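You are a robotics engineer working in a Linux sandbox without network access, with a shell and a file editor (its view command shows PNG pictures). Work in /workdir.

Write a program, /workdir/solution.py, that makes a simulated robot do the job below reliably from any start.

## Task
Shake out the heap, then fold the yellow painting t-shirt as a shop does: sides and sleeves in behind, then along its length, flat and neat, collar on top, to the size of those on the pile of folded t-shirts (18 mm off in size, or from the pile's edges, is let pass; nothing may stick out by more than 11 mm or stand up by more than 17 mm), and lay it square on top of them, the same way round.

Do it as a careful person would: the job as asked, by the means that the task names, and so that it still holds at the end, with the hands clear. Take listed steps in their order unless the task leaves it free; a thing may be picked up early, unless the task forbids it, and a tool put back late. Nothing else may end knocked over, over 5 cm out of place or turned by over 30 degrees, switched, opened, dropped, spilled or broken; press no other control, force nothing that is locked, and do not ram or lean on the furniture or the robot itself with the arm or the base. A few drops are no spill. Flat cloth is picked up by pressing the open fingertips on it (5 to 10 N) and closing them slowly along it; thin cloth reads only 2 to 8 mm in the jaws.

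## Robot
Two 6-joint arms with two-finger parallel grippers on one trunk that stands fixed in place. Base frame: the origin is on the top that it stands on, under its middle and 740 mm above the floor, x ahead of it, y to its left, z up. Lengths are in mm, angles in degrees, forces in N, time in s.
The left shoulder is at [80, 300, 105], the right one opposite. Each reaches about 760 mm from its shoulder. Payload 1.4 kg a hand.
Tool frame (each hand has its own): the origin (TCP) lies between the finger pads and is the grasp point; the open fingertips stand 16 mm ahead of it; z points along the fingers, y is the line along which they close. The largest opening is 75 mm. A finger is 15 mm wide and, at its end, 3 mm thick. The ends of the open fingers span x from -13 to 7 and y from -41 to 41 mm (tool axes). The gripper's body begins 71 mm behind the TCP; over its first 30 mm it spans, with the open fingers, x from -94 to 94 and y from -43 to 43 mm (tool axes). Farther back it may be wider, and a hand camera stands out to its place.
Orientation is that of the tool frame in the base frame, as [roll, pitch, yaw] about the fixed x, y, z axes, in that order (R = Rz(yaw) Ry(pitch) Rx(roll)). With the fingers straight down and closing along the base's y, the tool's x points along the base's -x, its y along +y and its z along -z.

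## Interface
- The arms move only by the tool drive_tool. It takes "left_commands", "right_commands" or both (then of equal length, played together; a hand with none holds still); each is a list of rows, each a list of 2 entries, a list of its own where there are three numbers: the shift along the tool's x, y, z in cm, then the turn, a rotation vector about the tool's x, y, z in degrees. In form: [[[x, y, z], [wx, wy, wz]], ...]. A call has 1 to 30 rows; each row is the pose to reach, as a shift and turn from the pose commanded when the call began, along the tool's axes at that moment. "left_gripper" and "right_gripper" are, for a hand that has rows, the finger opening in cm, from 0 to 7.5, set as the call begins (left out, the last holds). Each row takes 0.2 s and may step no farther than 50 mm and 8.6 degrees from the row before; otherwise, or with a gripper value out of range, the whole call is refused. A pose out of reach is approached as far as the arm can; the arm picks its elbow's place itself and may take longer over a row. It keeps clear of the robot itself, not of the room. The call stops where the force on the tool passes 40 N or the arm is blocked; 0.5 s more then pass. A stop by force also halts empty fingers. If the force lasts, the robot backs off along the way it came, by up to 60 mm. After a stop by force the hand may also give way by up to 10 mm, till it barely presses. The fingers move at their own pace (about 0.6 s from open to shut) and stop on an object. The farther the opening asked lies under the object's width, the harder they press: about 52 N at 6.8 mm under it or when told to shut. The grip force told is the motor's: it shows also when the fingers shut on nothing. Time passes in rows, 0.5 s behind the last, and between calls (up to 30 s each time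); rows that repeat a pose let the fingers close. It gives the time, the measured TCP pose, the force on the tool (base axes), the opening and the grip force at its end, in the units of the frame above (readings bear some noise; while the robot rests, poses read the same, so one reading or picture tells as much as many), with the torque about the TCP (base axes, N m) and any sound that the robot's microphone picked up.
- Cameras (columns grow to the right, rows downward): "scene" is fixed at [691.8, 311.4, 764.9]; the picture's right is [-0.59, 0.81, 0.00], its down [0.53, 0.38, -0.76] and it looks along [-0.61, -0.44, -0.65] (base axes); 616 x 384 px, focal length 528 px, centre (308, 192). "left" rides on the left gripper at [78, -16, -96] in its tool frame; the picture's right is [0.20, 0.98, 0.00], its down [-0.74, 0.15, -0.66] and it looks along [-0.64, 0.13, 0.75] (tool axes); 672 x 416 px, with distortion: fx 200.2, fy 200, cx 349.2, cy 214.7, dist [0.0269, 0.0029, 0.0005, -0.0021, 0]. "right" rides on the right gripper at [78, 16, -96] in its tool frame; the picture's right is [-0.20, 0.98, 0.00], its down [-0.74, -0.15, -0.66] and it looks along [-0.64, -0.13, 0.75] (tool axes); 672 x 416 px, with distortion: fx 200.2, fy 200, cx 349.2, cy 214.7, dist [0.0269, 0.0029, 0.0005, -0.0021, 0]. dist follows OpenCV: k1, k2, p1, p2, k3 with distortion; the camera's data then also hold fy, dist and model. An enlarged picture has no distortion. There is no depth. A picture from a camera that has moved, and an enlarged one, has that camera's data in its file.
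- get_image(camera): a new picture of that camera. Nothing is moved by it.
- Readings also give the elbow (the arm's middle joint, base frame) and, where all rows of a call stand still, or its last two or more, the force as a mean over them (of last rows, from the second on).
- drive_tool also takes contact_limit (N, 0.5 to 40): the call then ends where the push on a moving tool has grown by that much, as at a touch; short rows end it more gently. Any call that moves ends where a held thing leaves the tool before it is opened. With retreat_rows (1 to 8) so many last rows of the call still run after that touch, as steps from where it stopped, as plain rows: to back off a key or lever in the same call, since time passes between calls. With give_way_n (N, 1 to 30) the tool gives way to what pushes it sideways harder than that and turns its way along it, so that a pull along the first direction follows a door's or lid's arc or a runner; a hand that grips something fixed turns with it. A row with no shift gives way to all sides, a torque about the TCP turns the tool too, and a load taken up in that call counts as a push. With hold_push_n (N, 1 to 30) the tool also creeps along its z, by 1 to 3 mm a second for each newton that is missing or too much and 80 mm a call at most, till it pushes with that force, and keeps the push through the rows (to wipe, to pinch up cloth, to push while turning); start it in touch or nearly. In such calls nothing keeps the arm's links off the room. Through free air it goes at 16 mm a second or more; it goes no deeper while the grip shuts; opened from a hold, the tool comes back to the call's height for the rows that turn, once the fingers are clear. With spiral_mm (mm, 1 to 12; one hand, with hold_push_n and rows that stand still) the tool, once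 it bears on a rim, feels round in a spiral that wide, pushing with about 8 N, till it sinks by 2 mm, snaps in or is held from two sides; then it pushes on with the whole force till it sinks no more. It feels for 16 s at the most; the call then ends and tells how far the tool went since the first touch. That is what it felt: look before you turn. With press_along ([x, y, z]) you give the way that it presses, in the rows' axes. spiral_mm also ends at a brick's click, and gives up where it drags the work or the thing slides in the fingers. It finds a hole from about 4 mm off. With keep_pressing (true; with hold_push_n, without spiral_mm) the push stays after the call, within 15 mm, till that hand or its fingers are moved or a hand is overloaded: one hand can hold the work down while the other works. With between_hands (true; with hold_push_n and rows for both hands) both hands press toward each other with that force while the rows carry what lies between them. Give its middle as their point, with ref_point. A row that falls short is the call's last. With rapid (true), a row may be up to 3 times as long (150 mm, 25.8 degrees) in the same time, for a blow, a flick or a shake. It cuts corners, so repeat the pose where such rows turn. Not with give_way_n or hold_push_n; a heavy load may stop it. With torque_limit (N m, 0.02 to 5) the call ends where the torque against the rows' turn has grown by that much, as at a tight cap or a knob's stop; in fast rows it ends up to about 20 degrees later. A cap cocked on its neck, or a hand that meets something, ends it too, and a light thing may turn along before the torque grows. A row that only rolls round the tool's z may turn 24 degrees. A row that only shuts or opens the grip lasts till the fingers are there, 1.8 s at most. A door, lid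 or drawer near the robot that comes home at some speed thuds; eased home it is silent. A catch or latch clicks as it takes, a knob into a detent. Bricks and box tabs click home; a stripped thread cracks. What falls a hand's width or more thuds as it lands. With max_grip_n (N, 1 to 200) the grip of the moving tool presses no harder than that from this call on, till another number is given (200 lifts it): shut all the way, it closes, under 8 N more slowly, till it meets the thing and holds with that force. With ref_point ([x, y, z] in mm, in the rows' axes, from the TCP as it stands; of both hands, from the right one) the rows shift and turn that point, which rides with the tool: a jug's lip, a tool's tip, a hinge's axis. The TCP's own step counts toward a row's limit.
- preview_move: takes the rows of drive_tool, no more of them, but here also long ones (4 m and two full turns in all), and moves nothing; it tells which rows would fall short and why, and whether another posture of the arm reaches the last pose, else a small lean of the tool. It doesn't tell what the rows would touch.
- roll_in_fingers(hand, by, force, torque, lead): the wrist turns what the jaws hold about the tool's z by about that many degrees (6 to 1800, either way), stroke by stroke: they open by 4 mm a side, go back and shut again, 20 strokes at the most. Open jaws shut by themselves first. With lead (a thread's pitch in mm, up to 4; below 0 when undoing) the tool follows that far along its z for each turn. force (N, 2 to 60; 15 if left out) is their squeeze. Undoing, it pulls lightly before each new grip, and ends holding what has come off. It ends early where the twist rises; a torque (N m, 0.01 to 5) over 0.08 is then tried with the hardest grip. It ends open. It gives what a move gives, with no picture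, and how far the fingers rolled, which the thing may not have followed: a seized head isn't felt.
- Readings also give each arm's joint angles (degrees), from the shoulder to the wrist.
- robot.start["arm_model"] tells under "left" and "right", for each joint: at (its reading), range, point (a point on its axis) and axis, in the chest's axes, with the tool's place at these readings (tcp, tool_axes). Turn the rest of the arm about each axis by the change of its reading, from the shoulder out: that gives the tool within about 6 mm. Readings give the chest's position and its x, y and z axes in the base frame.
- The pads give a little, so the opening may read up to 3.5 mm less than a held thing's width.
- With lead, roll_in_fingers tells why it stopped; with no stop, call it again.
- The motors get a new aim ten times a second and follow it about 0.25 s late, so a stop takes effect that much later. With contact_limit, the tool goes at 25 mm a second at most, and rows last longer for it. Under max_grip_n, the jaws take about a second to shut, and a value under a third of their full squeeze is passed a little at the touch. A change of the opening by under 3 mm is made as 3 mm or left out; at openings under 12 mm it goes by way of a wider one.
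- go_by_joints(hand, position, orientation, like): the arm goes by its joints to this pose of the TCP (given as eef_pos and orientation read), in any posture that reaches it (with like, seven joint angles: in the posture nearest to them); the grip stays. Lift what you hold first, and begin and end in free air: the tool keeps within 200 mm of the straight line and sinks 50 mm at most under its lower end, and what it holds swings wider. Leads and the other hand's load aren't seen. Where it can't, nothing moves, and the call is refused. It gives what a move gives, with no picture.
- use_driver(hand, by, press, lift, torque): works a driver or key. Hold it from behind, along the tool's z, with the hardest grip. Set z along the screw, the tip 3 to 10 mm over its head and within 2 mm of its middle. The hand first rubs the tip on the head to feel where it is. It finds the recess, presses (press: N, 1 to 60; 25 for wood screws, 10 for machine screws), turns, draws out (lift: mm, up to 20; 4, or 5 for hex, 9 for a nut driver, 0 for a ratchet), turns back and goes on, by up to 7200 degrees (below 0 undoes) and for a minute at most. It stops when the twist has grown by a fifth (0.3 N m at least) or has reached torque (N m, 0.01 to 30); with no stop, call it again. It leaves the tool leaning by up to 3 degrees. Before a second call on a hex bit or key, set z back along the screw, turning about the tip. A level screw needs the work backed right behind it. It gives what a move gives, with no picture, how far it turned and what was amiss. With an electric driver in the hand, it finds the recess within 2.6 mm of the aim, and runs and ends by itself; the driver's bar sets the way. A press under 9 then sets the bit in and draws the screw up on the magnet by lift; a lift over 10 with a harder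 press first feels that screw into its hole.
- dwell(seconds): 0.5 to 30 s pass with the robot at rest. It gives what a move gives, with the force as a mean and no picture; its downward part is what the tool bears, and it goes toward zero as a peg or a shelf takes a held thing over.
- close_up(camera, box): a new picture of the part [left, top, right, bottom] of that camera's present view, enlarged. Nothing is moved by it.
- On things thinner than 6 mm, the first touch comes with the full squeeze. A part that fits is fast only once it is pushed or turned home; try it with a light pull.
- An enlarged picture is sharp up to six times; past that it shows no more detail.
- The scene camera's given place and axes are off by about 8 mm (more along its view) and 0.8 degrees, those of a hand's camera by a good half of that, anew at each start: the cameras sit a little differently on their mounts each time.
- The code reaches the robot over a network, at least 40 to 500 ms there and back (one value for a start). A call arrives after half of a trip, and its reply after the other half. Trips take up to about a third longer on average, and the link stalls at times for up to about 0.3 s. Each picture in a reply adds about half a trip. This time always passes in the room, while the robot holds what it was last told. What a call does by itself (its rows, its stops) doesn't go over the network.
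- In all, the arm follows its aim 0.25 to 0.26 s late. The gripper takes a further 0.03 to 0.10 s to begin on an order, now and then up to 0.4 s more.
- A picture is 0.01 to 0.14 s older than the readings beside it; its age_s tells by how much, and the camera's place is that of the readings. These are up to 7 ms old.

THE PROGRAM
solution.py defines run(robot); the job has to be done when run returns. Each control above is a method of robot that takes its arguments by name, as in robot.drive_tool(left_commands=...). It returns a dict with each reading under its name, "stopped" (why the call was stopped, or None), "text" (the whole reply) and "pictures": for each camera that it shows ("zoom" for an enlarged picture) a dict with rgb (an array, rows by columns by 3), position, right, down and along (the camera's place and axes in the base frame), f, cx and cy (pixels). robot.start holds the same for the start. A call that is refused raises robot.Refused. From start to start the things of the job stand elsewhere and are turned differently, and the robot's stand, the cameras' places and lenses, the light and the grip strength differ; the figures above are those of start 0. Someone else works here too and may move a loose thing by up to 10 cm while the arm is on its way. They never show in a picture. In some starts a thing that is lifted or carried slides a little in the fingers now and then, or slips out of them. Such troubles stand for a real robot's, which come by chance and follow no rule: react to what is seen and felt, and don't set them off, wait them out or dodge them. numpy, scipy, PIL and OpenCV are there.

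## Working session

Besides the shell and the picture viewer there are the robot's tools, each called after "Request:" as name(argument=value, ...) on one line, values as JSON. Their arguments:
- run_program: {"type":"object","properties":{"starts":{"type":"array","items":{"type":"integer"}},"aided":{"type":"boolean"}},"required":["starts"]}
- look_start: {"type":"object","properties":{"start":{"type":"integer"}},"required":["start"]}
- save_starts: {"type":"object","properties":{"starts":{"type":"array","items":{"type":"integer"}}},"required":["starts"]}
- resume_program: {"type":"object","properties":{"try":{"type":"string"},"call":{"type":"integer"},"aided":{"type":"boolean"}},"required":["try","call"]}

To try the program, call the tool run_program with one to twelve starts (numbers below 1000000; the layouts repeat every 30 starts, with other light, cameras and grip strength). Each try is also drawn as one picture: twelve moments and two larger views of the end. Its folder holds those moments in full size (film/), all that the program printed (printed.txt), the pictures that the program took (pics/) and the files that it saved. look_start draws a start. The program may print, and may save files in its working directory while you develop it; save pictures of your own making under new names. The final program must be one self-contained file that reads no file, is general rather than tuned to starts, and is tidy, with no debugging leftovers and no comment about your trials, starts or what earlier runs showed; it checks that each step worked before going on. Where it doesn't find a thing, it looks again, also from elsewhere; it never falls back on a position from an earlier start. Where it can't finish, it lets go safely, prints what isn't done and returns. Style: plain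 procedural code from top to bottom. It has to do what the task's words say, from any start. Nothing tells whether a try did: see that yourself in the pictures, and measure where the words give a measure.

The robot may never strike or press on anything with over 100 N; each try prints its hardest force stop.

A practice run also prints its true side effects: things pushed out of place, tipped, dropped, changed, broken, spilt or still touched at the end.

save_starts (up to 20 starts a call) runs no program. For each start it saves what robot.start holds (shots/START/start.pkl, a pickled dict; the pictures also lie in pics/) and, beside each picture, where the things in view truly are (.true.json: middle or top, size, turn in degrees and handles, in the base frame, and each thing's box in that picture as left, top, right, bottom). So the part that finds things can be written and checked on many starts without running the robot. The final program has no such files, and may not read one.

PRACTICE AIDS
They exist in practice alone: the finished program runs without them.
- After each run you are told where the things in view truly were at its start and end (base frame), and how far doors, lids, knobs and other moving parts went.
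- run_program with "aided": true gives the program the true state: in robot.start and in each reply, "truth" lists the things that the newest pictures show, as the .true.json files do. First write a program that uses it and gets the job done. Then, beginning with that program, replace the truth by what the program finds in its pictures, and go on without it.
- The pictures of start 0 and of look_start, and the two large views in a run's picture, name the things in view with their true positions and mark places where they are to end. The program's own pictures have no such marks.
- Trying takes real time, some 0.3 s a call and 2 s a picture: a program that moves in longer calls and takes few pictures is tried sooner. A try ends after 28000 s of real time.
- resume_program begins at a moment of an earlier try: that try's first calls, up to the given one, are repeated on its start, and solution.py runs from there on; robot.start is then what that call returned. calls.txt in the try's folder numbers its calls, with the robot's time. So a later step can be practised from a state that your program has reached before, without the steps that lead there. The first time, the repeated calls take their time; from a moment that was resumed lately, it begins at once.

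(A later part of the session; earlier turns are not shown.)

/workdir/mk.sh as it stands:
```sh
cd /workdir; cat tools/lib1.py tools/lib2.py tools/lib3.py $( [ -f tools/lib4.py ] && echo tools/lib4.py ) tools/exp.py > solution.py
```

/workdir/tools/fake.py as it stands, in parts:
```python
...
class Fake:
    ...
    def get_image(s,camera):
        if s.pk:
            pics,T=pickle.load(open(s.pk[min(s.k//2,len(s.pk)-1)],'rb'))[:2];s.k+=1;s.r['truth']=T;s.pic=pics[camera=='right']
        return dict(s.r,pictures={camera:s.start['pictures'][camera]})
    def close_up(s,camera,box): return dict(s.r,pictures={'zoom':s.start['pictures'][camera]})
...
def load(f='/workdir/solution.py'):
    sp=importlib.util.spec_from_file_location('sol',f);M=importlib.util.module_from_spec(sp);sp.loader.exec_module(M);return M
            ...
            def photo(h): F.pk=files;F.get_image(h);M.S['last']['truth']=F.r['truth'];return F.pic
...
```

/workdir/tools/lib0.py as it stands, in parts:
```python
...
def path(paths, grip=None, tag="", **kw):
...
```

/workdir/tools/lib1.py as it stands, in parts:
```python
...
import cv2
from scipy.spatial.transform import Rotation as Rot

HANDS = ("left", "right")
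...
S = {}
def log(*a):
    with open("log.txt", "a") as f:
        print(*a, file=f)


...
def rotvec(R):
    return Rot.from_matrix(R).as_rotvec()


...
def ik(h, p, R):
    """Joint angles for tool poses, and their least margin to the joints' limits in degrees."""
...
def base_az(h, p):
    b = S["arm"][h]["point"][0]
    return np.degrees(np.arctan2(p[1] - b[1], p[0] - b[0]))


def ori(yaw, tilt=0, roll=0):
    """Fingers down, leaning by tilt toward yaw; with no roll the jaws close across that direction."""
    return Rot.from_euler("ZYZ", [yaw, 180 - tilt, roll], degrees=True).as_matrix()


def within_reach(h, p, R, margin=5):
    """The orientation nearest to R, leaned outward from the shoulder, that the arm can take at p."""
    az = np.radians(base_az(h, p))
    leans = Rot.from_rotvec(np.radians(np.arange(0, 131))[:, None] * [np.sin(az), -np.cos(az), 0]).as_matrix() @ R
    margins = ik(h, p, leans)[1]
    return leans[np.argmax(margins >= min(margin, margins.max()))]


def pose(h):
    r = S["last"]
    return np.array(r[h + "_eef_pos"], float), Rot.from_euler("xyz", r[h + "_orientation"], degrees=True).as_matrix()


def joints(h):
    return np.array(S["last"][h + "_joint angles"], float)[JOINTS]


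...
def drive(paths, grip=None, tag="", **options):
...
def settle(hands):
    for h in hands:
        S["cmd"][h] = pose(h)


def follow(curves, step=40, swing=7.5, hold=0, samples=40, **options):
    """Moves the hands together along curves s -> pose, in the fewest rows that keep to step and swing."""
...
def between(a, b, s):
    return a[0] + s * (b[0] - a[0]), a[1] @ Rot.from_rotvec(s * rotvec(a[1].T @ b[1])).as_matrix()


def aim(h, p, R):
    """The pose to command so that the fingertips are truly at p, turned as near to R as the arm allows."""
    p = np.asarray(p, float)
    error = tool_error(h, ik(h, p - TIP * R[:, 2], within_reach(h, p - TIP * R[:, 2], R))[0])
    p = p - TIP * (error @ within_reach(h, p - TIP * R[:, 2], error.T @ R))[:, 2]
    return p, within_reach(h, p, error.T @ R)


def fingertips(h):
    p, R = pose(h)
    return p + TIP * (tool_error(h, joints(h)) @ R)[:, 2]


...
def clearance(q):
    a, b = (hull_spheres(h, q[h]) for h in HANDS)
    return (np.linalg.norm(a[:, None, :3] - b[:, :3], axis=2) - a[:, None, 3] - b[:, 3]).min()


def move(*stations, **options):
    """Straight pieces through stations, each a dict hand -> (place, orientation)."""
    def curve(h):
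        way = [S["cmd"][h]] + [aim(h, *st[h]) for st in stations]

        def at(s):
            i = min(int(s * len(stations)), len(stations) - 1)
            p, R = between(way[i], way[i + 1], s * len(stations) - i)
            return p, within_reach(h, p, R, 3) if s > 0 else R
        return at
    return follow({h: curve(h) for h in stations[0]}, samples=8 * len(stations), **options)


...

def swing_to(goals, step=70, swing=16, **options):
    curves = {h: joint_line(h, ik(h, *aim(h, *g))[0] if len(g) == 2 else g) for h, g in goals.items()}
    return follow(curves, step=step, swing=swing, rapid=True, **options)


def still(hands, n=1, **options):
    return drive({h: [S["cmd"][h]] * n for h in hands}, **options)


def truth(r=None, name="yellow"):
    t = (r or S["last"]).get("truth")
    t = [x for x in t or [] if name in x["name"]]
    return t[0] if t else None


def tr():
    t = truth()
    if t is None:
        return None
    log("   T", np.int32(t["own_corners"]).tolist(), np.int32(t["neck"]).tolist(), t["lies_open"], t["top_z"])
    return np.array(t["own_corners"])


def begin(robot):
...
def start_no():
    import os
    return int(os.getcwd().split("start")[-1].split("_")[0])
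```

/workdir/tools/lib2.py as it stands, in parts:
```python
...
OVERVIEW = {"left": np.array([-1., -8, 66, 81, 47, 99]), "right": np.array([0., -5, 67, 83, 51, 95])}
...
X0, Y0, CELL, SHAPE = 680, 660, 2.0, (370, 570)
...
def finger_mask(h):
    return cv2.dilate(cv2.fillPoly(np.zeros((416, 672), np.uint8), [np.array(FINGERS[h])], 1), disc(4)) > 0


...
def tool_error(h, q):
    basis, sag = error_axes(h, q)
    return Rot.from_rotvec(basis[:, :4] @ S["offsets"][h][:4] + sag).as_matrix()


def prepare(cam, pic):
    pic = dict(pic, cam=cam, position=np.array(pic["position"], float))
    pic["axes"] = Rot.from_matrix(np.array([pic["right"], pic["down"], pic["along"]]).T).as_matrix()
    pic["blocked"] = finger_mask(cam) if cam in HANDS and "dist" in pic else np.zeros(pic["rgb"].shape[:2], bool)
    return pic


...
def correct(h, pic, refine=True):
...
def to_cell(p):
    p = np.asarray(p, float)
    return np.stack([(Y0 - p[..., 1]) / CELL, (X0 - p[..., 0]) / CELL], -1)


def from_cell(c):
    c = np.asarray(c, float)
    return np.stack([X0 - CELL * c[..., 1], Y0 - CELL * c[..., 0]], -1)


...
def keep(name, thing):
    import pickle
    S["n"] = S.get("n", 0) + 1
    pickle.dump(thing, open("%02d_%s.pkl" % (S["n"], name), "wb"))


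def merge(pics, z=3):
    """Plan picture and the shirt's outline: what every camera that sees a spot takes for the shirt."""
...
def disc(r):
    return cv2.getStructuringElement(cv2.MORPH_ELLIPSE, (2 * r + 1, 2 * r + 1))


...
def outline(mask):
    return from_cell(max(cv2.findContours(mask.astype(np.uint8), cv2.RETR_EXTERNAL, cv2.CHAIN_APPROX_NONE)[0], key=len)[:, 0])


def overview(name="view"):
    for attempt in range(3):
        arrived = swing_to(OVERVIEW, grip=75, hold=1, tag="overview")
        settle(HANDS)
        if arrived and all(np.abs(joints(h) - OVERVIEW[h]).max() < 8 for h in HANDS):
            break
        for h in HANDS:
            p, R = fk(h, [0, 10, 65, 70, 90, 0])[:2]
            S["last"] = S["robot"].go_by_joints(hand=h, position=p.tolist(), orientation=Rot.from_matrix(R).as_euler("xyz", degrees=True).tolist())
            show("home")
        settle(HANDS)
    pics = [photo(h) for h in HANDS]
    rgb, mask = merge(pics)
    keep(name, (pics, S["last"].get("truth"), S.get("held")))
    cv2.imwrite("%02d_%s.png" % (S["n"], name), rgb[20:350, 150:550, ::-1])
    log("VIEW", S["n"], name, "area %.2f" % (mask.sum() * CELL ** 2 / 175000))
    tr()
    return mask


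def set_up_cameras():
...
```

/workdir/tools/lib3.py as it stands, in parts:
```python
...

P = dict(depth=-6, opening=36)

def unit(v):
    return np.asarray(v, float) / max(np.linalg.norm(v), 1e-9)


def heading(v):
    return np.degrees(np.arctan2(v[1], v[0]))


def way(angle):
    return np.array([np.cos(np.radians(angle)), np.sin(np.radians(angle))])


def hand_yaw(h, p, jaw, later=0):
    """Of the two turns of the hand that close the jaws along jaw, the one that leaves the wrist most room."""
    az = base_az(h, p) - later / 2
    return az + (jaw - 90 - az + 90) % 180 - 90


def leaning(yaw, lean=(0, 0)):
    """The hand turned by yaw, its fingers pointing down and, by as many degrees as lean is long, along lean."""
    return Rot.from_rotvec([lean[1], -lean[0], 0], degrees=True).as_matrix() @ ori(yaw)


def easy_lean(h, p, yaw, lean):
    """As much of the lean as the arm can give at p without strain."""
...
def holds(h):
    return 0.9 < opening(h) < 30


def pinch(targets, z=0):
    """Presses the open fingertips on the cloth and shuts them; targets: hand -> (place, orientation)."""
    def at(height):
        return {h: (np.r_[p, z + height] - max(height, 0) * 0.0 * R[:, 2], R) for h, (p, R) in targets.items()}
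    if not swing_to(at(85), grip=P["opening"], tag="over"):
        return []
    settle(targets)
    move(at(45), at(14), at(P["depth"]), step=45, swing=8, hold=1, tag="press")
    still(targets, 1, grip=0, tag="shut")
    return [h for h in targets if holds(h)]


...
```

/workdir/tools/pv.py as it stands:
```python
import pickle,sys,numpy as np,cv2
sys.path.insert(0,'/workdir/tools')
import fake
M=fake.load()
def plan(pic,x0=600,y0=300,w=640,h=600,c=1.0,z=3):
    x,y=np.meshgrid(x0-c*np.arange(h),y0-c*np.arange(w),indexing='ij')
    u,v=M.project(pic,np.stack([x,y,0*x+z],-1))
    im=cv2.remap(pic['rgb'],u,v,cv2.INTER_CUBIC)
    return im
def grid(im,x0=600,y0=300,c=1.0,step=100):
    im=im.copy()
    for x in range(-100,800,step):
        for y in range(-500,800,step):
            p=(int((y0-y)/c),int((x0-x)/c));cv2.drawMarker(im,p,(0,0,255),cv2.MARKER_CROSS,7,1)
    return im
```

View /workdir/view/a.png

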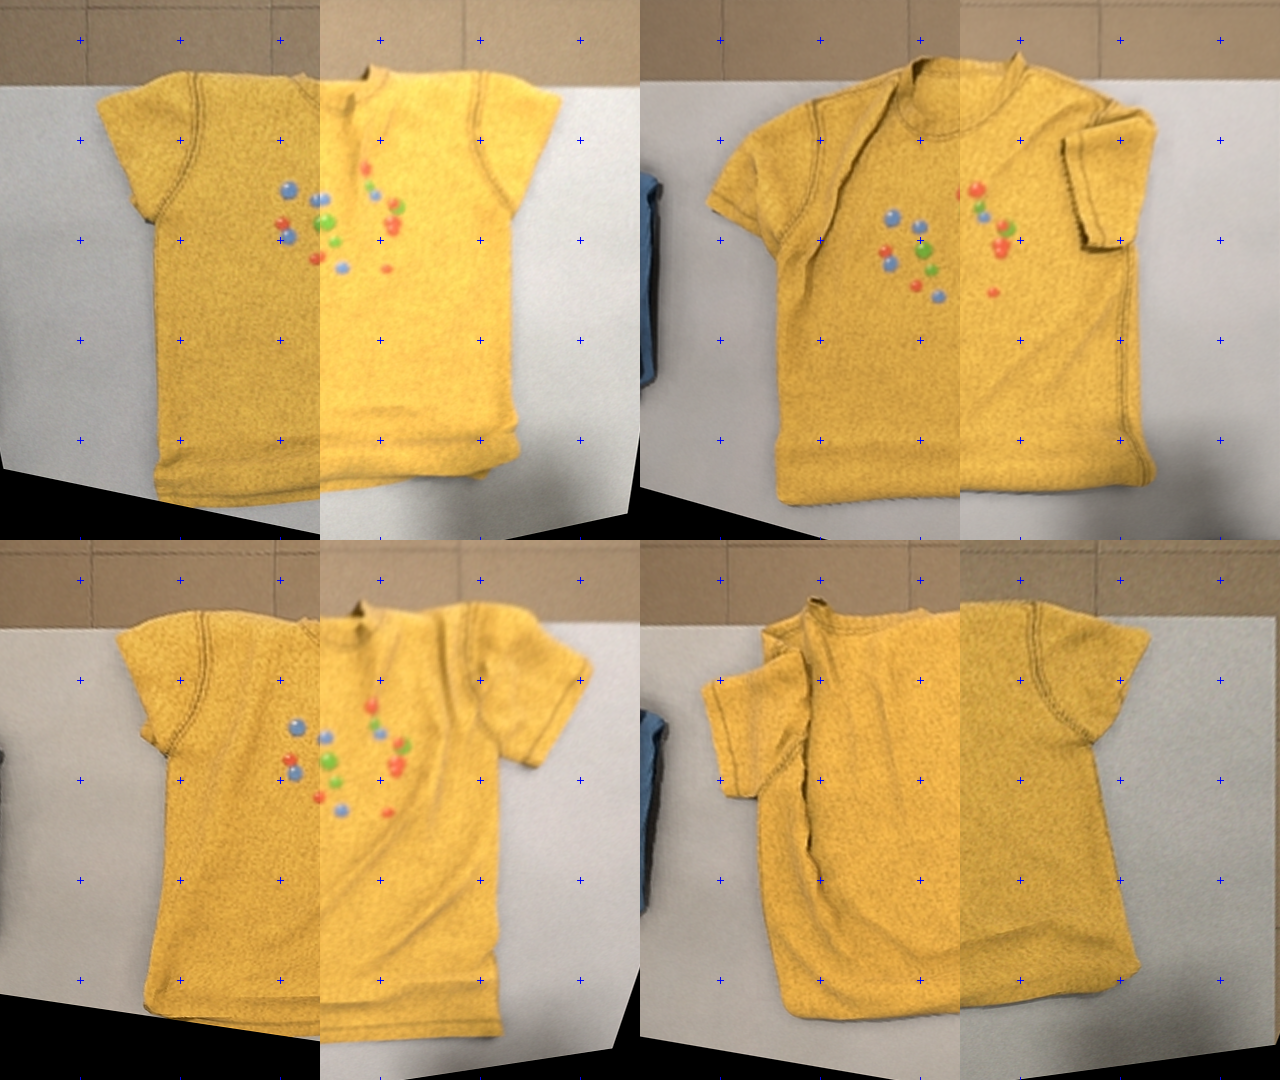

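```bash
cd /workdir; cat > tools/lib4.py <<'E'


# ---------------------------------------------------------------- reading the shirt's outline

def even(edge, step=4.0):
    """The outline in even steps, anticlockwise as seen from above."""
    if np.sum(edge[:, 0] * np.roll(edge[:, 1], -1) - edge[:, 1] * np.roll(edge[:, 0], -1)) < 0:
        edge = edge[::-1]
    edge = gaussian_filter1d(edge, 1.5, axis=0, mode="wrap")
    loop = np.vstack([edge, edge[:1]])
    s = np.r_[0, np.cumsum(np.linalg.norm(np.diff(loop, axis=0), axis=1))]
    at = np.arange(0, s[-1] - step / 2, step)
    return np.c_[np.interp(at, s, loop[:, 0]), np.interp(at, s, loop[:, 1])]


def corner_indices(edge, span=9, least=32):
    before, after = edge - np.roll(edge, span, 0), np.roll(edge, -span, 0) - edge
    bend = (heading(after.T) - heading(before.T) + 180) % 360 - 180
    return np.flatnonzero((bend > least) & (bend >= maximum_filter1d(bend, 13, mode="wrap")))


def find_hem(mask):
    """The straight end with two square corners and parallel sides: (misfit, corner, corner), the shirt to the left."""
    edge = even(outline(mask))
    n, best = len(edge), (np.inf, None, None)
    corners = corner_indices(edge)
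    for i in corners:
        for j in corners:
            width, steps = np.linalg.norm(edge[j] - edge[i]), (j - i) % n
            if not 230 < width < 385 or steps * 4 > 1.35 * width:
                continue
            along = (edge[j] - edge[i]) / width
            inward = np.array([-along[1], along[0]])
            bow = np.sqrt(np.mean(((edge[(i + np.arange(steps)) % n] - edge[i]) @ inward) ** 2))
            cost, slopes = (bow / 14) ** 2 + (max(340 - width, 0) / 60) ** 2, []
            for k, sign in ((i, -1), (j, 1)):
                side = edge[(k + sign * np.arange(5, 42)) % n] - edge[k]
                d = unit(side[-8:].mean(0) - side[:8].mean(0))
                slopes.append(np.degrees(np.arctan2(d @ along, d @ inward)))
                cost += (np.std(side @ [-d[1], d[0]]) / 6) ** 2
            cost += (np.mean(slopes) / 18) ** 2 + ((slopes[1] - slopes[0]) / 25) ** 2
            if cost < best[0]:
                best = (cost, edge[i], edge[j])
    return best
E
sed -i 's/^from scipy.spatial.transform/from scipy.ndimage import gaussian_filter1d, maximum_filter1d\nfrom scipy.spatial.transform/' tools/lib1.py; sh mk.sh
cat > /tmp/t5.py <<'E'
import sys,glob;sys.path.insert(0,'tools')
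from pv import *
import os
ims=[]
for f in sorted(glob.glob('runs/00[89]_start*/0[2-7]*.pkl')):
    if 'zoom' in f or 'one' in f: continue
    pics,T=pickle.load(open(f,'rb'))[:2]
    for p in pics: p['blocked']=M.finger_mask(p['cam'])
    im,m=M.merge(pics)
    t=[x for x in T if 'yellow' in x['name']][0];C=np.array(t['own_corners'])[:,:2]
    if t['lies_open']<.25: continue
    c,a,b=M.find_hem(m)
    err=min(max(np.linalg.norm(C[0]-a),np.linalg.norm(C[1]-b)),max(np.linalg.norm(C[0]-b),np.linalg.norm(C[1]-a))) if a is not None else 999
    if a is not None: cv2.line(im,tuple(np.int32(M.to_cell(a))),tuple(np.int32(M.to_cell(b))),(0,0,255),3)
    for k,q in enumerate(C): cv2.circle(im,tuple(np.int32(M.to_cell(q))),6,(255,0,0) if k<2 else (0,160,0),-1)
    im=cv2.resize(im[30:320,200:520],(160,145),interpolation=cv2.INTER_AREA)
    cv2.putText(im,'%.1f e%d %s'%(c,err,f[7]+'/'+f.split('start')[1][:5]),(2,140),0,.42,(0,0,0),1)
    ims.append((c,im))
ims=[i for c,i in sorted(ims,key=lambda t:t[0])];ims+=[ims[0]*0]*(-len(ims)%8)
cv2.imwrite('view/a.png',np.vstack([np.hstack(ims[i:i+8]) for i in range(0,len(ims),8)])[:,:,::-1])
E
python /tmp/t5.py
```

```text
(no output)
```

View /workdir/view/a.png

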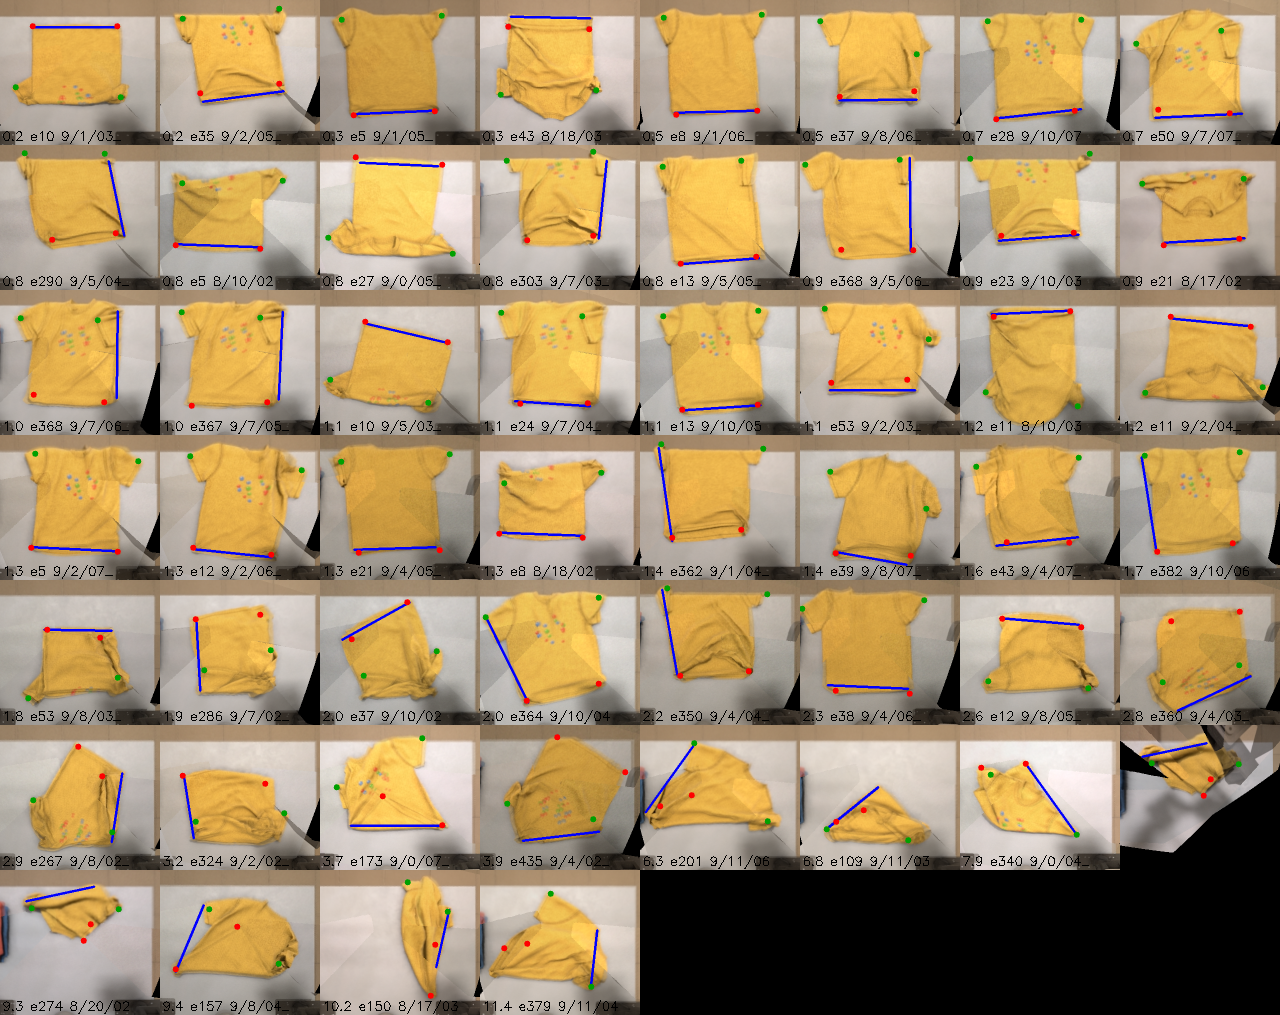

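```bash
cd /workdir; python - <<'E'
s=open('tools/lib1.py').read()
s=s.replace('''def swing_to(goals, step=70, swing=16, **options):
''','''def resync(hands):
    """In free air a hand rests near its command; a wide gap means that the command was lost track of."""
    settle([h for h in hands if np.linalg.norm(S["cmd"][h][0] - pose(h)[0]) > 7 or np.linalg.norm(rotvec(S["cmd"][h][1].T @ pose(h)[1])) > 0.035])


def swing_to(goals, step=70, swing=16, **options):
    resync(goals)
''')
open('tools/lib1.py','w').write(s)
s=open('tools/lib2.py').read()
s=s.replace('''        settle(HANDS)
        if arrived and all(np.abs(joints(h) - OVERVIEW[h]).max() < 8 for h in HANDS):
            break
''','''        if arrived and all(np.abs(joints(h) - OVERVIEW[h]).max() < 4 for h in HANDS):
            break
        if arrived:
            continue
''').replace("    return mask\n","    return rgb, mask\n").replace("for attempt in range(3):\n        arrived","for attempt in range(4):\n        arrived")
s=s.replace("        settle(HANDS)\n    pics","        settle(HANDS)\n    pics")
open('tools/lib2.py','w').write(s)
s=open('tools/lib4.py').read()
s=s.replace('def find_hem(mask):','def find_hem(mask, allowed):').replace("or steps * 4 > 1.35 * width:","or steps * 4 > 1.35 * width or not allowed(edge[i], edge[j]):")
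s+='''

def mask_points(mask):
    return from_cell(np.argwhere(mask)[:, ::-1])


def paint_area(rgb, mask):
    """How much of the blue and green paint on the shirt's front is in view, in square millimetres."""
    inner = cv2.erode(mask.astype(np.uint8), disc(8)) > 0
    r, g, b = np.moveaxis(rgb + 3.0, -1, 0)
    return np.sum(inner & (g / r > np.median((g / r)[mask]) + 0.16)) * CELL ** 2


def shirt_frame(mask, a, b):
    """The middle of the hem, the axes across and along the body, and the body's half width."""
    edge, origin = even(outline(mask)), (a + b) / 2
    axes = np.array([way(heading(a - b)), way(heading(b - a) + 90)])
    for _ in range(3):
        u, v = axes @ (edge - origin).T
        sides = [(s * u > 60) & (v > 45) & (v < 230) for s in (1, -1)]
        if min(side.sum() for side in sides) < 15:
            return None
        lines = np.array([np.polyfit(v[side], u[side], 1) for side in sides])
        slope, offset = lines.mean(0)
        origin = origin + offset * axes[0] + np.median(v[(np.abs(u - offset) < 80) & (v < 120)]) * axes[1]
        along = unit(axes[1] + slope * axes[0])
        axes = np.array([way(heading(along) + 90), along])
    return origin, axes, np.polyval(lines[0] - lines[1], 140) / 2
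'''
open('tools/lib4.py','w').write(s)

s=open('tools/lib3.py').read()
a=s.index('def pinch(')
s=s[:a]+'''def pinch(targets, z=0, width=None):
    """Presses the open fingertips on the cloth, shuts them and tells which hands hold; hand -> (place, orientation)."""
    def at(height):
        return {h: (np.r_[p, z + height], R) for h, (p, R) in targets.items()}
    if not swing_to(at(75), grip=width or P["opening"], hold=1, tag="over"):
        return []
    for h in targets:
        S["cmd"][h] = (S["cmd"][h][0] + [0.7, 0.7, 0] * (pose(h)[0] - S["cmd"][h][0]), S["cmd"][h][1])
    move(at(32), at(12), at(5), at(-1), step=45, swing=8, rows=4, tag="press")
    if P["quick"]:
        drive({h: [S["cmd"][h]] * 6 + [(S["cmd"][h][0] + [0, 0, 10], S["cmd"][h][1])] for h in targets}, grip=0, tag="shut")
    else:
        still(targets, 1, grip=0, tag="shut")
    return [h for h in targets if holds(h)]


def true_turn(h):
    return tool_error(h, joints(h)) @ S["cmd"][h][1]


def let_go(hands, away=(0, 0, 70), width=None):
    still(hands, 1, grip=width or P["opening"], tag="open")
    move({h: (fingertips(h) + away, true_turn(h)) for h in hands}, step=45, tag="off")


def shake(hands, d=(-110, 0, -20), n=2):
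    def curve(h, p0, R0):
        def at(s):
            p = p0 + np.array(d) * np.sin(s * n * np.pi) ** 2
            return p, within_reach(h, p, R0, 3)
        return at
    follow({h: curve(h, *S["cmd"][h]) for h in hands}, step=np.linalg.norm(d) / 1.95, swing=22, rapid=True, tag="shake")


def lag():
    return sum(s * (S["cmd"][h][0] - pose(h)[0])[1] for h, s in zip(HANDS, (1, -1)))


def swivel_of(grips):
    return (90 - heading(grips["left"][0] - grips["right"][0]) + 180) % 360 - 180


def spread_out(grips, lay, y=-40):
    """Lifts the shirt by two places, draws it taut, shakes it and drags it out on the table."""
    swivel = swivel_of(grips)
    yaws = {h: hand_yaw(h, p, jaw, swivel) for h, (p, jaw) in grips.items()}
    got = pinch({h: (p, ori(yaws[h])) for h, (p, jaw) in grips.items()})
    half = np.linalg.norm(grips["left"][0] - grips["right"][0]) / 2 - 10
    yaws = {h: np.clip(yaws[h] + swivel, *limits) for h, limits in zip(HANDS, ((-70, 45), (-45, 70)))}

    def pair(x, z, shift=0, angle=0):
        if not angle:
            x = max(x, 60 + np.sqrt(max((138 + z / 6) ** 2 - (300 - abs(y) - half) ** 2, 0)))
        return {h: (np.r_[[x, y + shift] + s * half * way(90 + angle), z], ori(max(yaws[h] + angle, base_az(h, [x, y]) - 90))) for h, s in zip(HANDS, (1, -1))}

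    def both():
        return all(holds(h) for h in HANDS)
    if got:
        move({h: (np.r_[grips[h][0], 60], true_turn(h)) for h in HANDS}, grip=0, step=45, tag="lift")
    if both():
        move(pair(340, 200), pair(380, 380), step=48, swing=8.2, tag="up")
    while both() and lag() < 12 and half < 265:
        half += 20 if lay != "out" else 28
        move(pair(380, 380), hold=1, tag="stretch")
    if both():
        half -= max(lag() - 8, 0) / 2
        log("half", half)
        move(pair(380, 440 if lay == "out" else 505), step=48, swing=8.2, tag="high")
        shake(HANDS)
    path = {"in": [(570, 490), (570, 330), (440, 150), (260, 70), (170, 40), (110, 8)],
            "out": [(220, 420), (220, 330), (350, 150), (505, 8)],
            "aside": [(350, 480, -60, -45), (345, 330, -50, -65), (345, 140, 20, -85), (340, 8, 90, -90)]}[lay]
    if both():
        move(*[pair(*station) for station in path], step=48, swing=8.2, tag="lay")
    got = [h for h in HANDS if holds(h)]
    S["held"] = {h: fingertips(h)[:2] for h in got}
    if len(got) == 1:
        hang_out(got[0])
    else:
        if got and lag() > 6 and lay != "aside":
            half -= lag() / 2
            move(pair(*path[-1]), tag="slack")
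        let_go(HANDS)
    return len(got) == 2


def stand_aside(h):
    swing_to({h: np.array([-10. if h == "left" else 10., 0, 65, 70, 90, 0])}, grip=75, tag="aside")


def hang_out(h):
    """Lifts the shirt by one place, shakes it and drags it out across the table."""
    side = 1 if h == "left" else -1
    stand_aside(HANDS[h == "left"])
    move({h: ([320, -60, 300], ori(-side * 50))}, {h: ([320, -130 * side - 60, 510], ori(-side * 50))}, step=48, swing=8.2, tag="up")
    shake([h], (0, 110 * side, -20))
    end = np.array([320, -60 + 220 * side, 10])
    move({h: ([320, -60 - 150 * side, 400], ori(-side * 50))}, {h: ([320, -60 + 10 * side, 150], ori(-side * 40))}, {h: (end, ori(-side * 20))}, step=48, swing=8.2, tag="lay")
    S["held"] = {h: end[:2]}
    let_go([h])


def grip_at(mask, p, inset=20, across=True):
    """Where and how to pinch the shirt at the part of its outline nearest to p: (place, direction of the jaws)."""
    points, edge = mask_points(mask), outline(mask)
    p = edge[np.argmin(np.linalg.norm(edge - p, axis=1))]
    near = points[np.linalg.norm(points - p, axis=1) < 50]
    d = unit(near.mean(0) - p)
    narrow = len(near) * CELL ** 2 < 1500
    return p + (inset + 5 * narrow) * d, heading(d) + 90 * (narrow or not across)


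def can_pinch(h, p, yaw):
    p_tool, R = aim(h, np.r_[p, 0], ori(yaw))
    q, margin = ik(h, p_tool, R)
    return q if margin >= 3 and R[2, 2] < -0.82 and p[0] < 535 and np.linalg.norm(p - S["arm"][h]["point"][0][:2]) > 128 else None


def room_for(grips):
    """The least clearance between the arms on their way to two grips; far below zero where one is out of reach."""
    swivel = swivel_of(grips)
    q = {h: can_pinch(h, p, hand_yaw(h, p, jaw, swivel)) for h, (p, jaw) in grips.items()}
    if abs(swivel) > 115 or any(v is None for v in q.values()):
        return -100
    return min(clearance({h: OVERVIEW[h] + s * (q[h] - OVERVIEW[h]) for h in HANDS}) for s in (0.5, 0.75, 0.9, 1))


def two_grips(mask, left, right):
    for inset in (P["inset"], P["inset"] + 15):
        for across in ((True, True), (True, False), (False, True), (False, False)):
            grips = {h: grip_at(mask, p, inset, a) for h, p, a in zip(HANDS, (left, right), across)}
            grips = {h: (p, jaw if np.linalg.norm(p - S["arm"][h]["point"][0][:2]) < 510 else base_az(h, p) + 90) for h, (p, jaw) in grips.items()}
            if room_for(grips) > 55:
                return grips
    return None


def either_way(mask, a, b):
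    a, b = sorted((a, b), key=lambda p: -p[1])
    return two_grips(mask, a, b) or two_grips(mask, b, a)
'''
s=s.replace("P = dict(depth=-6, opening=36)","P = dict(opening=36, inset=20, quick=False)")
open('tools/lib3.py','w').write(s)
s=open('tools/lib1.py').read()
s=s.replace('''def move(*stations, **options):
    """Straight pieces through stations, each a dict hand -> (place, orientation)."""
''','''def move(*stations, rows=None, **options):
    """Straight pieces through stations, each a dict hand -> (place, orientation); with rows, at least one row to each."""
    if rows:
        paths = {h: [S["cmd"][h]] for h in stations[0]}
        for station in stations:
            goals = {h: aim(h, *g) for h, g in station.items()}
            n = int(1 + max(max(np.linalg.norm(g[0] - paths[h][-1][0]) / 48, np.linalg.norm(rotvec(g[1].T @ paths[h][-1][1])) / 0.145) for h, g in goals.items()))
            for h, g in goals.items():
                paths[h] += [between(paths[h][-1], g, (k + 1) / n) for k in range(n)]
        return drive({h: p[1:] for h, p in paths.items()}, **{k: v for k, v in options.items() if k not in ("step", "swing")})

''')
open('tools/lib1.py','w').write(s)
E
cat > tools/exp.py <<'E'


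def far_pairs(mask):
    c = cv2.approxPolyDP(cv2.convexHull(outline(mask).astype(np.float32)), 10, True)[:, 0].astype(float)
    held = list(S["held"].values())
    out = []
    for i in range(len(c)):
        for j in range(i):
            span, depth = np.linalg.norm(c[i] - c[j]), 0
            if len(held) == 2:
                n = way(heading(held[0] - held[1]) + 90)
                depth = max(abs((c[k] - held[0]) @ n) for k in (i, j))
            if span > 260 and (len(held) < 2 or depth > 60):
                out.append((span + 1.5 * depth, c[i], c[j]))
    return [(a, b) for _, a, b in sorted(out, key=lambda t: -t[0])][:6]


def gap_to_held(p):
    return min([np.linalg.norm(p - q) for q in S["held"].values()] + [999])


def one_handed(mask, tries):
    points = mask_points(mask)
    edge = outline(mask)
    score = np.linalg.norm(edge - points.mean(0), axis=1) - 1000 * np.array([gap_to_held(p) < 80 for p in edge])
    for k in np.argsort(-score)[::5]:
        p, jaw = grip_at(mask, edge[k], 24 + 12 * (tries % 4))
        for h in (HANDS if p[1] > -40 else HANDS[::-1]):
            if can_pinch(h, p, hand_yaw(h, p, jaw)) is not None:
                stand_aside(HANDS[h == "left"])
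                if pinch({h: (p, ori(hand_yaw(h, p, jaw)))}, width=46):
                    hang_out(h)
                    return True
                let_go([h])
                return False
    return False


def sleeves_of(mask, frame):
    origin, axes, half = frame
    u, v = axes @ (mask_points(mask) - origin).T
    return [np.sum((s * u > half + 12) & (v > 200)) * CELL ** 2 for s in (1, -1)]


def flatten():
    last, repeats, misses = "heap", 0, 0
    S["held"] = {}
    for cycle in range(9):
        rgb, mask = overview(last)
        area = mask.sum() * CELL ** 2 / 180000
        grips = None
        if last == "hem" and area > 0.6:
            cost, a, b = find_hem(mask, lambda a, b: max(gap_to_held(a), gap_to_held(b)) < 80)
            frame = shirt_frame(mask, a, b) if a is not None else None
            paint = paint_area(rgb, mask)
            log("hem", round(cost, 1), "paint", paint, frame and (frame[0].round(), round(heading(frame[1][1])), round(frame[2]), sleeves_of(mask, frame)))
            if frame and paint > 150 and P["turn"]:
                grips, lay = two_grips(mask, a, b), "aside"
            elif frame and frame[2] > 165 and min(sleeves_of(mask, frame)) > 1500 and area > 0.74:
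                return mask, frame
            elif frame and repeats < 2:
                grips, lay = two_grips(mask, a, b), "in"
        elif last == "aside":
            grips, lay = two_grips(mask, S["held"]["right"] + [-14, 14], S["held"]["left"] + [14, 14]), "in"
        if not grips and area > 0.4:
            cost, a, b = find_hem(mask, lambda a, b: max(gap_to_held(a), gap_to_held(b)) > 120 and (last == "hem" or min(gap_to_held(a), gap_to_held(b)) > 60))
            log("other hem", round(cost, 1), a, b)
            if cost < 4 and not (last == "hem" and area > 0.72):
                grips, lay = either_way(mask, a, b), "in"
        if not grips:
            grips, lay = next(filter(None, (either_way(mask, a, b) for a, b in far_pairs(mask))), None), "out"
        if grips:
            repeats = repeats + 1 if lay == "in" and last == "hem" else 0
            last = {"in": "hem"}.get(lay, lay) if spread_out(grips, lay) else "one"
        else:
            misses += not one_handed(mask, misses)
            last = "one"
    return None, None


def flip(h, p, jaw, shift, lean):
    """Pinches the cloth's edge at p and turns it over in an arc that ends shift farther on."""
    yaw = hand_yaw(h, p + shift / 2, jaw)
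    if not pinch({h: (p, ori(yaw))}, width=P["small"]):
        let_go([h])
        return False
    back, radius = -unit(shift), np.linalg.norm(shift) / 2
    end = easy_lean(h, np.r_[p + shift, 14], yaw, lean * back)
    arc = [{h: (np.r_[p + shift * (1 - np.cos(a)) / 2, 14 * a / np.pi + P["arc"] * radius * np.sin(a)], between((p, ori(yaw)), (p, end), a / np.pi)[1])} for a in np.linspace(0, np.pi, 9)[1:]]
    move(*arc, step=25, swing=7, tag="arc")
    still([h], 1, grip=P["small"], tag="open")
    move({h: (np.r_[p + shift - 22 * back, 24], end)}, {h: (np.r_[p + shift - 35 * back, 90], end)}, step=35, tag="off")
    return True


def fold_side(h, mask, frame, parts):
    origin, axes, half = frame
    s = 1 if h == "left" else -1
    edge = even(outline(mask), 2)
    u, v = axes @ (edge - origin).T
    stand_aside(HANDS[h == "left"])
    for part in parts:
        for at in ([P["vs"], P["vs"] - 15, P["vs"] - 30] if part == "sleeve" else P["vh"] + np.arange(0, 100, 10)):
            near = np.flatnonzero((np.abs(v - at) < 3) & (s * u > 0))
            out = (s * u[near]).max() - P["bite"]
            p = origin + s * out * axes[0] + at * axes[1]
            if can_pinch(h, p, hand_yaw(h, p, heading(axes[0]))) is not None:
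                break
        log("flip", h, part, p.round(), round(out), at)
        flip(h, p, heading(axes[0]), -s * 2 * (out - 108) * axes[0], P["lean"])


def strip_frame(mask):
    points = mask_points(mask)
    (cx, cy), (w, l), angle = cv2.minAreaRect(points.astype(np.float32))
    angle = ((angle if w > l else angle + 90) + 90) % 180 - 90
    axes = np.array([way(angle + 90), way(angle)])
    u, v = axes @ (points - [cx, cy]).T
    widths = [(round(u[np.abs(v - v.min() - k) < 4].max()), round(u[np.abs(v - v.min() - k) < 4].min())) for k in np.arange(20, np.ptp(v), 40)]
    log("strip", round(cx), round(cy), round(angle), "len", round(np.ptp(v)), widths)
    return np.array([cx, cy]) + v.min() * axes[1], axes, np.ptp(v)


def shift_in(origin, axes):
    p = origin + 22 * axes[1]
    stand_aside("left")
    yaw = hand_yaw("right", p, heading(axes[1]))
    pinch({"right": (p, ori(yaw))})
    end = np.array([86, p[1]])
    move({"right": (np.r_[p - 10 * axes[1], 14], ori(yaw))}, {"right": (np.r_[end + [8, 0], 14], ori(yaw))}, {"right": (np.r_[end, 4], ori(yaw))}, step=20, tag="shift")
    let_go(["right"])


def fold_length(mask):
    origin, axes, length = strip_frame(mask)
    u, v = axes @ (outline(mask) - origin).T
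    grips = {}
    for h, s in zip(HANDS, (1, -1)):
        at = v[np.abs(u - s * 82) < 6].max() - P["top"]
        p = origin + s * 82 * axes[0] + at * axes[1]
        grips[h] = p - max(p[0] - 532, 0) * axes[1]
    yaw = heading(axes[1])
    pinch({h: (p, ori(yaw)) for h, p in grips.items()}, z=2, width=P["small"])
    mid = (grips["left"] + grips["right"]) / 2
    held = (mid - origin) @ axes[1]
    log("held at", held, "length", length)

    def pair(x, z, lean):
        return {h: (np.r_[x, mid[1] + s * 80, z], leaning(0, (lean, 0))) for h, s in zip(HANDS, (1, -1))}
    top = held - 245
    end = 545 - top
    lean = P["tilt"]
    move(pair(mid[0] + 5, 60, 15), pair(545, top - 15, 45), step=30, tag="raise")
    move(*[pair(545 - top * np.sin(a), 18 + (top - 33) * np.cos(a) * 0.95 + max(lean - 45, 0) * a / 1.57, 45 + (lean - 45) * a / 1.57) for a in (0.4, 0.8, 1.1, 1.35, 1.57)], step=30, tag="over")
    still(HANDS, 1, grip=P["small"], tag="open")
    move(pair(end - 35, 30 + max(lean - 45, 0), lean), pair(end - 45, 130, lean), step=35, tag="off")


def transfer(mask):
    origin, axes, length = strip_frame(mask)
    if abs(heading(axes[1])) > 45:
        axes = np.array([way(heading(axes[1]) % 180), way(heading(axes[1]) % 180 - 90)])
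    points = mask_points(mask)
    u, v = axes @ points.T
    centre = axes.T @ [(u.max() + u.min()) / 2, (v.max() + v.min()) / 2]
    length = np.ptp(v)
    p = centre + (length / 2 - 32) * axes[1]
    p[0] = min(p[0], 525)
    reach = (p - centre) @ axes[1]
    red = S["red"]
    goal, d = np.array(red["centre"][:2]), way(red["yaw"] - 90)
    stand_aside("right")
    jaw = P["jaw"]
    yaw = hand_yaw("left", p, heading(axes[1]) + jaw)
    pinch({"left": (p, ori(yaw))}, z=6, width=50)
    yaw2 = yaw + heading(d) - heading(axes[1])
    hang = reach + length / 2
    near = goal - (length / 2 - 15) * d
    move({"left": (np.r_[p - 20 * axes[1], 90], ori(yaw))}, {"left": (np.r_[p - 140 * axes[1], hang + 30], ori(yaw))}, {"left": (np.r_[(p - 140 * axes[1] + near) / 2 + [30, 0], hang + 85], ori(yaw))}, {"left": (np.r_[near, hang + 75], ori(yaw2))}, step=35, hold=3, tag="carry")
    S["robot"].get_image(camera="scene")
    move(*[{"left": (np.r_[near + (hang - 15) * a * d, 52 + (hang - 10) * b], ori(yaw2))} for a, b in ((0.05, 0.95), (0.3, 0.7), (0.65, 0.35), (0.9, 0.1), (1, 0))], step=25, tag="place")
    let_go(["left"], width=50)


def zooms(name):
    for h in HANDS:
        keep("zoom" + name, correct(h, prepare(h, S["robot"].close_up(camera=h, box=[130, 0, 610, 297])["pictures"]["zoom"]), False))


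def run(robot):
    begin(robot)
    v = start_no()
    P.update(quick=v % 2, turn=v % 4 == 0, inset=[18, 24][v // 2 % 2], small=[24, 34][v % 2], bite=[4, 12, 20][v % 3], lean=[25, 50][v // 6 % 2], arc=0.8,
             vs=[320, 350][v // 3 % 2], vh=[35, 80][v // 2 % 2], top=[15, 35][v // 3 % 2], tilt=[45, 75][v // 2 % 2], jaw=[0, 90][v % 2], order=v // 4 % 3)
    log(P)
    set_up_cameras()
    S["red"] = truth(robot.start, "red")
    mask, frame = flatten()
    if mask is None:
        return
    if P["order"] == 2:
        shift_in(*frame[:2])
        rgb, mask = overview("shifted")
        cost, a, b = find_hem(mask, lambda a, b: max(a[0], b[0]) < 200)
        frame = shirt_frame(mask, a, b)
    for h in HANDS:
        fold_side(h, mask, frame, ["hem", "sleeve"] if P["order"] == 1 else ["sleeve", "hem"])
        rgb, after = overview("side")
    zooms("sides")
    origin, axes, length = strip_frame(after)
    if P["order"] != 2:
        shift_in(origin, axes)
        rgb, after = overview("shifted")
    fold_length(after)
    rgb, after = overview("length")
    zooms("length")
    S["red"] = truth(None, "red") or S["red"]
    transfer(after)
    swing_to({"left": np.array([0., 0, 65, 70, 90, 0])}, hold=1, grip=75)
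    keep("pile", [photo("left")])
    log(truth())
E
sh mk.sh; mkdir -p /tmp/pk; rm /tmp/pk/*; i=0; for f in runs/009_start1/0{1,2,3,5,6,6,6,6}_*.pkl; do i=$((i+1)); cp $f /tmp/pk/0$i.pkl; done;  PK=/tmp/pk python tools/fake.py 1 6 11 | tail -30; grep -vE "^(calib|stretch|over|press|shut|open|off|   T)" /tmp/f_start1/log.txt | cut -c1-190 | head -70
```

```text
1 clock 242.19999999999982
6 clock 228.39999999999986
11 clock 240.3999999999998
{'opening': 36, 'inset': 18, 'quick': 1, 'turn': False, 'small': 34, 'bite': 12, 'lean': 25, 'arc': 0.8, 'vs': 320, 'vh': 35, 'top': 15, 'tilt': 45, 'jaw': 90, 'order': 0}
VIEW 1 heap area 0.17
aside t=10.2/0 | r [ 410 -238  326] e[0 0 0]/0 tilt45 F[ 0  0 -1] o75.0 g0 c337 
aside t=17.6/0 c175 
up t=21.2/0 | l [ 312 -176  507] e[0 0 0]/0 tilt94 F[-1  0  1] o4.0 g0 c12 
shake t=23.6/0 c12 
lay t=27.4/0 | l [320 160  26] e[0 0 0]/0 tilt1 F[-1  0  1] o4.0 g0 c316 
VIEW 2 one area 0.31
lift t=39.6/0 | l [384  32  76] e[0 0 0]/0 tilt1 F[-1  0  1] o4.0 g0 | r [ 321 -282   76] e[0 0 0]/0 tilt4 F[ 0  0 -1] o4.0 g0 c222 
up t=42.0/1 | l [369 116 390] e[0 0 0]/0 tilt50 F[-1  0  1] o4.0 g0 | r [ 368 -194  389] e[0 0 0]/0 tilt51 F[ 0  0 -1] o4.0 g0 c266 
half 174.09969305725474
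high t=44.4/1 | l [367 132 447] e[0 8 0]/0 tilt61 F[-1  0  1] o4.0 g0 | r [ 366 -210  446] e[ 0 -8  0]/0 tilt62 F[ 0  0 -1] o4.0 g0 c310 
shake t=46.8/1 c310 
lay t=50.6/1 | l [504 134  24] e[0 0 0]/0 tilt3 F[-1  0  1] o4.0 g0 | r [ 504 -214   24] e[0 0 0]/0 tilt3 F[ 0  0 -1] o4.0 g0 c254 
VIEW 3 out area 0.65
other hem inf None None
lift t=63.0/1 | l [230 171  76] e[0 0 0]/0 tilt0 F[-1  0  1] o4.0 g0 | r [ 498 -195   76] e[0 0 0]/0 tilt5 F[ 0  0 -1] o4.0 g0 c285 
up t=65.8/1 | l [368 173 390] e[0 8 0]/0 tilt50 F[-1  0  1] o4.0 g0 | r [ 367 -251  389] e[ 0 -8  0]/0 tilt50 F[ 0  0 -1] o4.0 g0 c364 
half 213.1691942575157
high t=67.0/1 | l [367 170 447] e[0 8 0]/0 tilt61 F[-1  0  1] o4.0 g0 | r [ 366 -247  447] e[ 0 -8  0]/0 tilt61 F[ 0  0 -1] o4.0 g0 c362 
shake t=69.4/1 c362 
lay t=73.2/1 | l [505 173  24] e[0 0 0]/0 tilt1 F[-1  0  1] o4.0 g0 | r [ 505 -253   24] e[0 0 0]/0 tilt3 F[ 0  0 -1] o4.0 g0 c327 
VIEW 4 out area 0.82
other hem 0.3 [162.59532716 130.37724885] [ 177.50280569 -196.40696776]
lift t=86.6/1 | l [175 118  76] e[0 0 0]/0 tilt0 F[-1  0  1] o4.0 g0 | r [ 189 -184   76] e[0 0 0]/0 tilt4 F[ 0  0 -1] o4.0 g0 c136 
up t=90.0/1 | l [369 107 390] e[0 0 0]/0 tilt50 F[-1  0  1] o4.0 g0 | r [ 368 -185  390] e[0 0 0]/0 tilt48 F[ 0  0 -1] o4.0 g0 c179 
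half 177.06146359724323
high t=94.0/1 | l [366 136 508] e[0 8 0]/0 tilt75 F[-1  0  1] o4.0 g0 | r [ 365 -212  508] e[ 0 -8  0]/0 tilt71 F[ 0  0 -1] o4.0 g0 c256 
shake t=96.4/1 c256 
lay t=101.2/1 | l [172 137  24] e[0 0 0]/0 tilt0 F[-1  0  1] o4.0 g0 | r [ 172 -217   24] e[0 0 0]/0 tilt4 F[ 0  0 -1] o4.0 g0 c168 
VIEW 5 hem area 0.80
hem 0.5 paint 0.0 (array([166., -39.]), 3, 172, [np.float64(1588.0), np.float64(1364.0)])
lift t=115.4/1 | l [184 110  76] e[0 0 0]/0 tilt0 F[-1  0  1] o4.0 g0 | r [ 188 -194   76] e[0 0 0]/0 tilt4 F[ 0  0 -1] o4.0 g0 c135 
up t=118.6/1 | l [369 108 390] e[0 0 0]/0 tilt50 F[-1  0  1] o4.0 g0 | r [ 368 -186  390] e[0 0 0]/0 tilt48 F[ 0  0 -1] o4.0 g0 c196 
half 178.22755551481058
high t=122.6/1 | l [366 137 508] e[0 8 0]/0 tilt75 F[-1  0  1] o4.0 g0 | r [ 365 -214  508] e[ 0 -8  0]/0 tilt73 F[ 0  0 -1] o4.0 g0 c267 
shake t=125.0/1 c267 
lay t=129.8/1 | l [173 138  24] e[0 0 0]/0 tilt0 F[-1  0  1] o4.0 g0 | r [ 173 -218   24] e[0 0 0]/0 tilt4 F[ 0  0 -1] o4.0 g0 c204 
VIEW 6 hem area 0.80
hem 0.5 paint 0.0 (array([166., -39.]), 3, 172, [np.float64(1588.0), np.float64(1364.0)])
lift t=144.0/1 | l [184 110  76] e[0 0 0]/0 tilt0 F[-1  0  1] o4.0 g0 | r [ 188 -194   76] e[0 0 0]/0 tilt4 F[ 0  0 -1] o4.0 g0 c135 
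up t=147.2/1 | l [369 108 390] e[0 0 0]/0 tilt50 F[-1  0  1] o4.0 g0 | r [ 368 -186  390] e[0 0 0]/0 tilt48 F[ 0  0 -1] o4.0 g0 c196 
half 178.2275555148106
high t=151.2/1 | l [366 137 508] e[0 8 0]/0 tilt75 F[-1  0  1] o4.0 g0 | r [ 365 -214  508] e[ 0 -8  0]/0 tilt73 F[ 0  0 -1] o4.0 g0 c267 
shake t=153.6/1 c267 
lay t=158.4/1 | l [173 138  24] e[0 0 0]/0 tilt0 F[-1  0  1] o4.0 g0 | r [ 173 -218   24] e[0 0 0]/0 tilt4 F[ 0  0 -1] o4.0 g0 c204 
VIEW 7 hem area 0.80
hem 0.5 paint 0.0 (array([166., -39.]), 3, 172, [np.float64(1588.0), np.float64(1364.0)])
other hem 2.2 [546.95800402 192.84619717] [169.03707282 121.45510542]
aside t=166.0/2 | r [ 410 -238  326] e[0 0 0]/0 tilt45 F[ 0  0 -1] o75.0 g0 c337 
aside t=173.2/2 c361 
up t=177.2/2 | l [ 312 -176  507] e[0 0 0]/0 tilt94 F[-1  0  1] o4.0 g0 c12 
shake t=179.6/2 c12 
lay t=183.4/2 | l [320 160  26] e[0 0 0]/0 tilt1 F[-1  0  1] o4.0 g0 c316 
VIEW 8 one area 0.80
other hem 0.5 [169.03707282 121.45510542] [ 176.70417807 -207.90236351]
lift t=197.0/2 | l [184 110  76] e[0 0 0]/0 tilt0 F[-1  0  1] o4.0 g0 | r [ 188 -194   76] e[0 0 0]/0 tilt4 F[ 0  0 -1] o4.0 g0 c135 
up t=200.2/2 | l [369 108 390] e[0 0 0]/0 tilt50 F[-1  0  1] o4.0 g0 | r [ 368 -186  390] e[0 0 0]/0 tilt48 F[ 0  0 -1] o4.0 g0 c196 
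half 178.2275555148105
high t=204.2/2 | l [366 137 508] e[0 8 0]/0 tilt75 F[-1  0  1] o4.0 g0 | r [ 365 -214  508] e[ 0 -8  0]/0 tilt73 F[ 0  0 -1] o4.0 g0 c267 
shake t=206.6/2 c267 
lay t=211.4/2 | l [173 138  24] e[0 0 0]/0 tilt0 F[-1  0  1] o4.0 g0 | r [ 173 -218   24] e[0 0 0]/0 tilt4 F[ 0  0 -1] o4.0 g0 c204 
VIEW 9 hem area 0.80
hem 0.5 paint 0.0 (array([166., -39.]), 3, 172, [np.float64(1588.0), np.float64(1364.0)])
lift t=225.6/2 | l [184 110  76] e[0 0 0]/0 tilt0 F[-1  0  1] o4.0 g0 | r [ 188 -194   76] e[0 0 0]/0 tilt4 F[ 0  0 -1] o4.0 g0 c135 
up t=228.8/2 | l [369 108 390] e[0 0 0]/0 tilt50 F[-1  0  1] o4.0 g0 | r [ 368 -186  390] e[0 0 0]/0 tilt48 F[ 0  0 -1] o4.0 g0 c196 
half 178.22755551481058
high t=232.8/2 | l [366 137 508] e[0 8 0]/0 tilt75 F[-1  0  1] o4.0 g0 | r [ 365 -214  508] e[ 0 -8  0]/0 tilt73 F[ 0  0 -1] o4.0 g0 c267 
shake t=235.2/2 c267 
lay t=240.0/2 | l [173 138  24] e[0 0 0]/0 tilt0 F[-1  0  1] o4.0 g0 | r [ 173 -218   24] e[0 0 0]/0 tilt4 F[ 0  0 -1] o4.0 g0 c204 rm: cannot remove '/tmp/pk/*': No such file or directory
```

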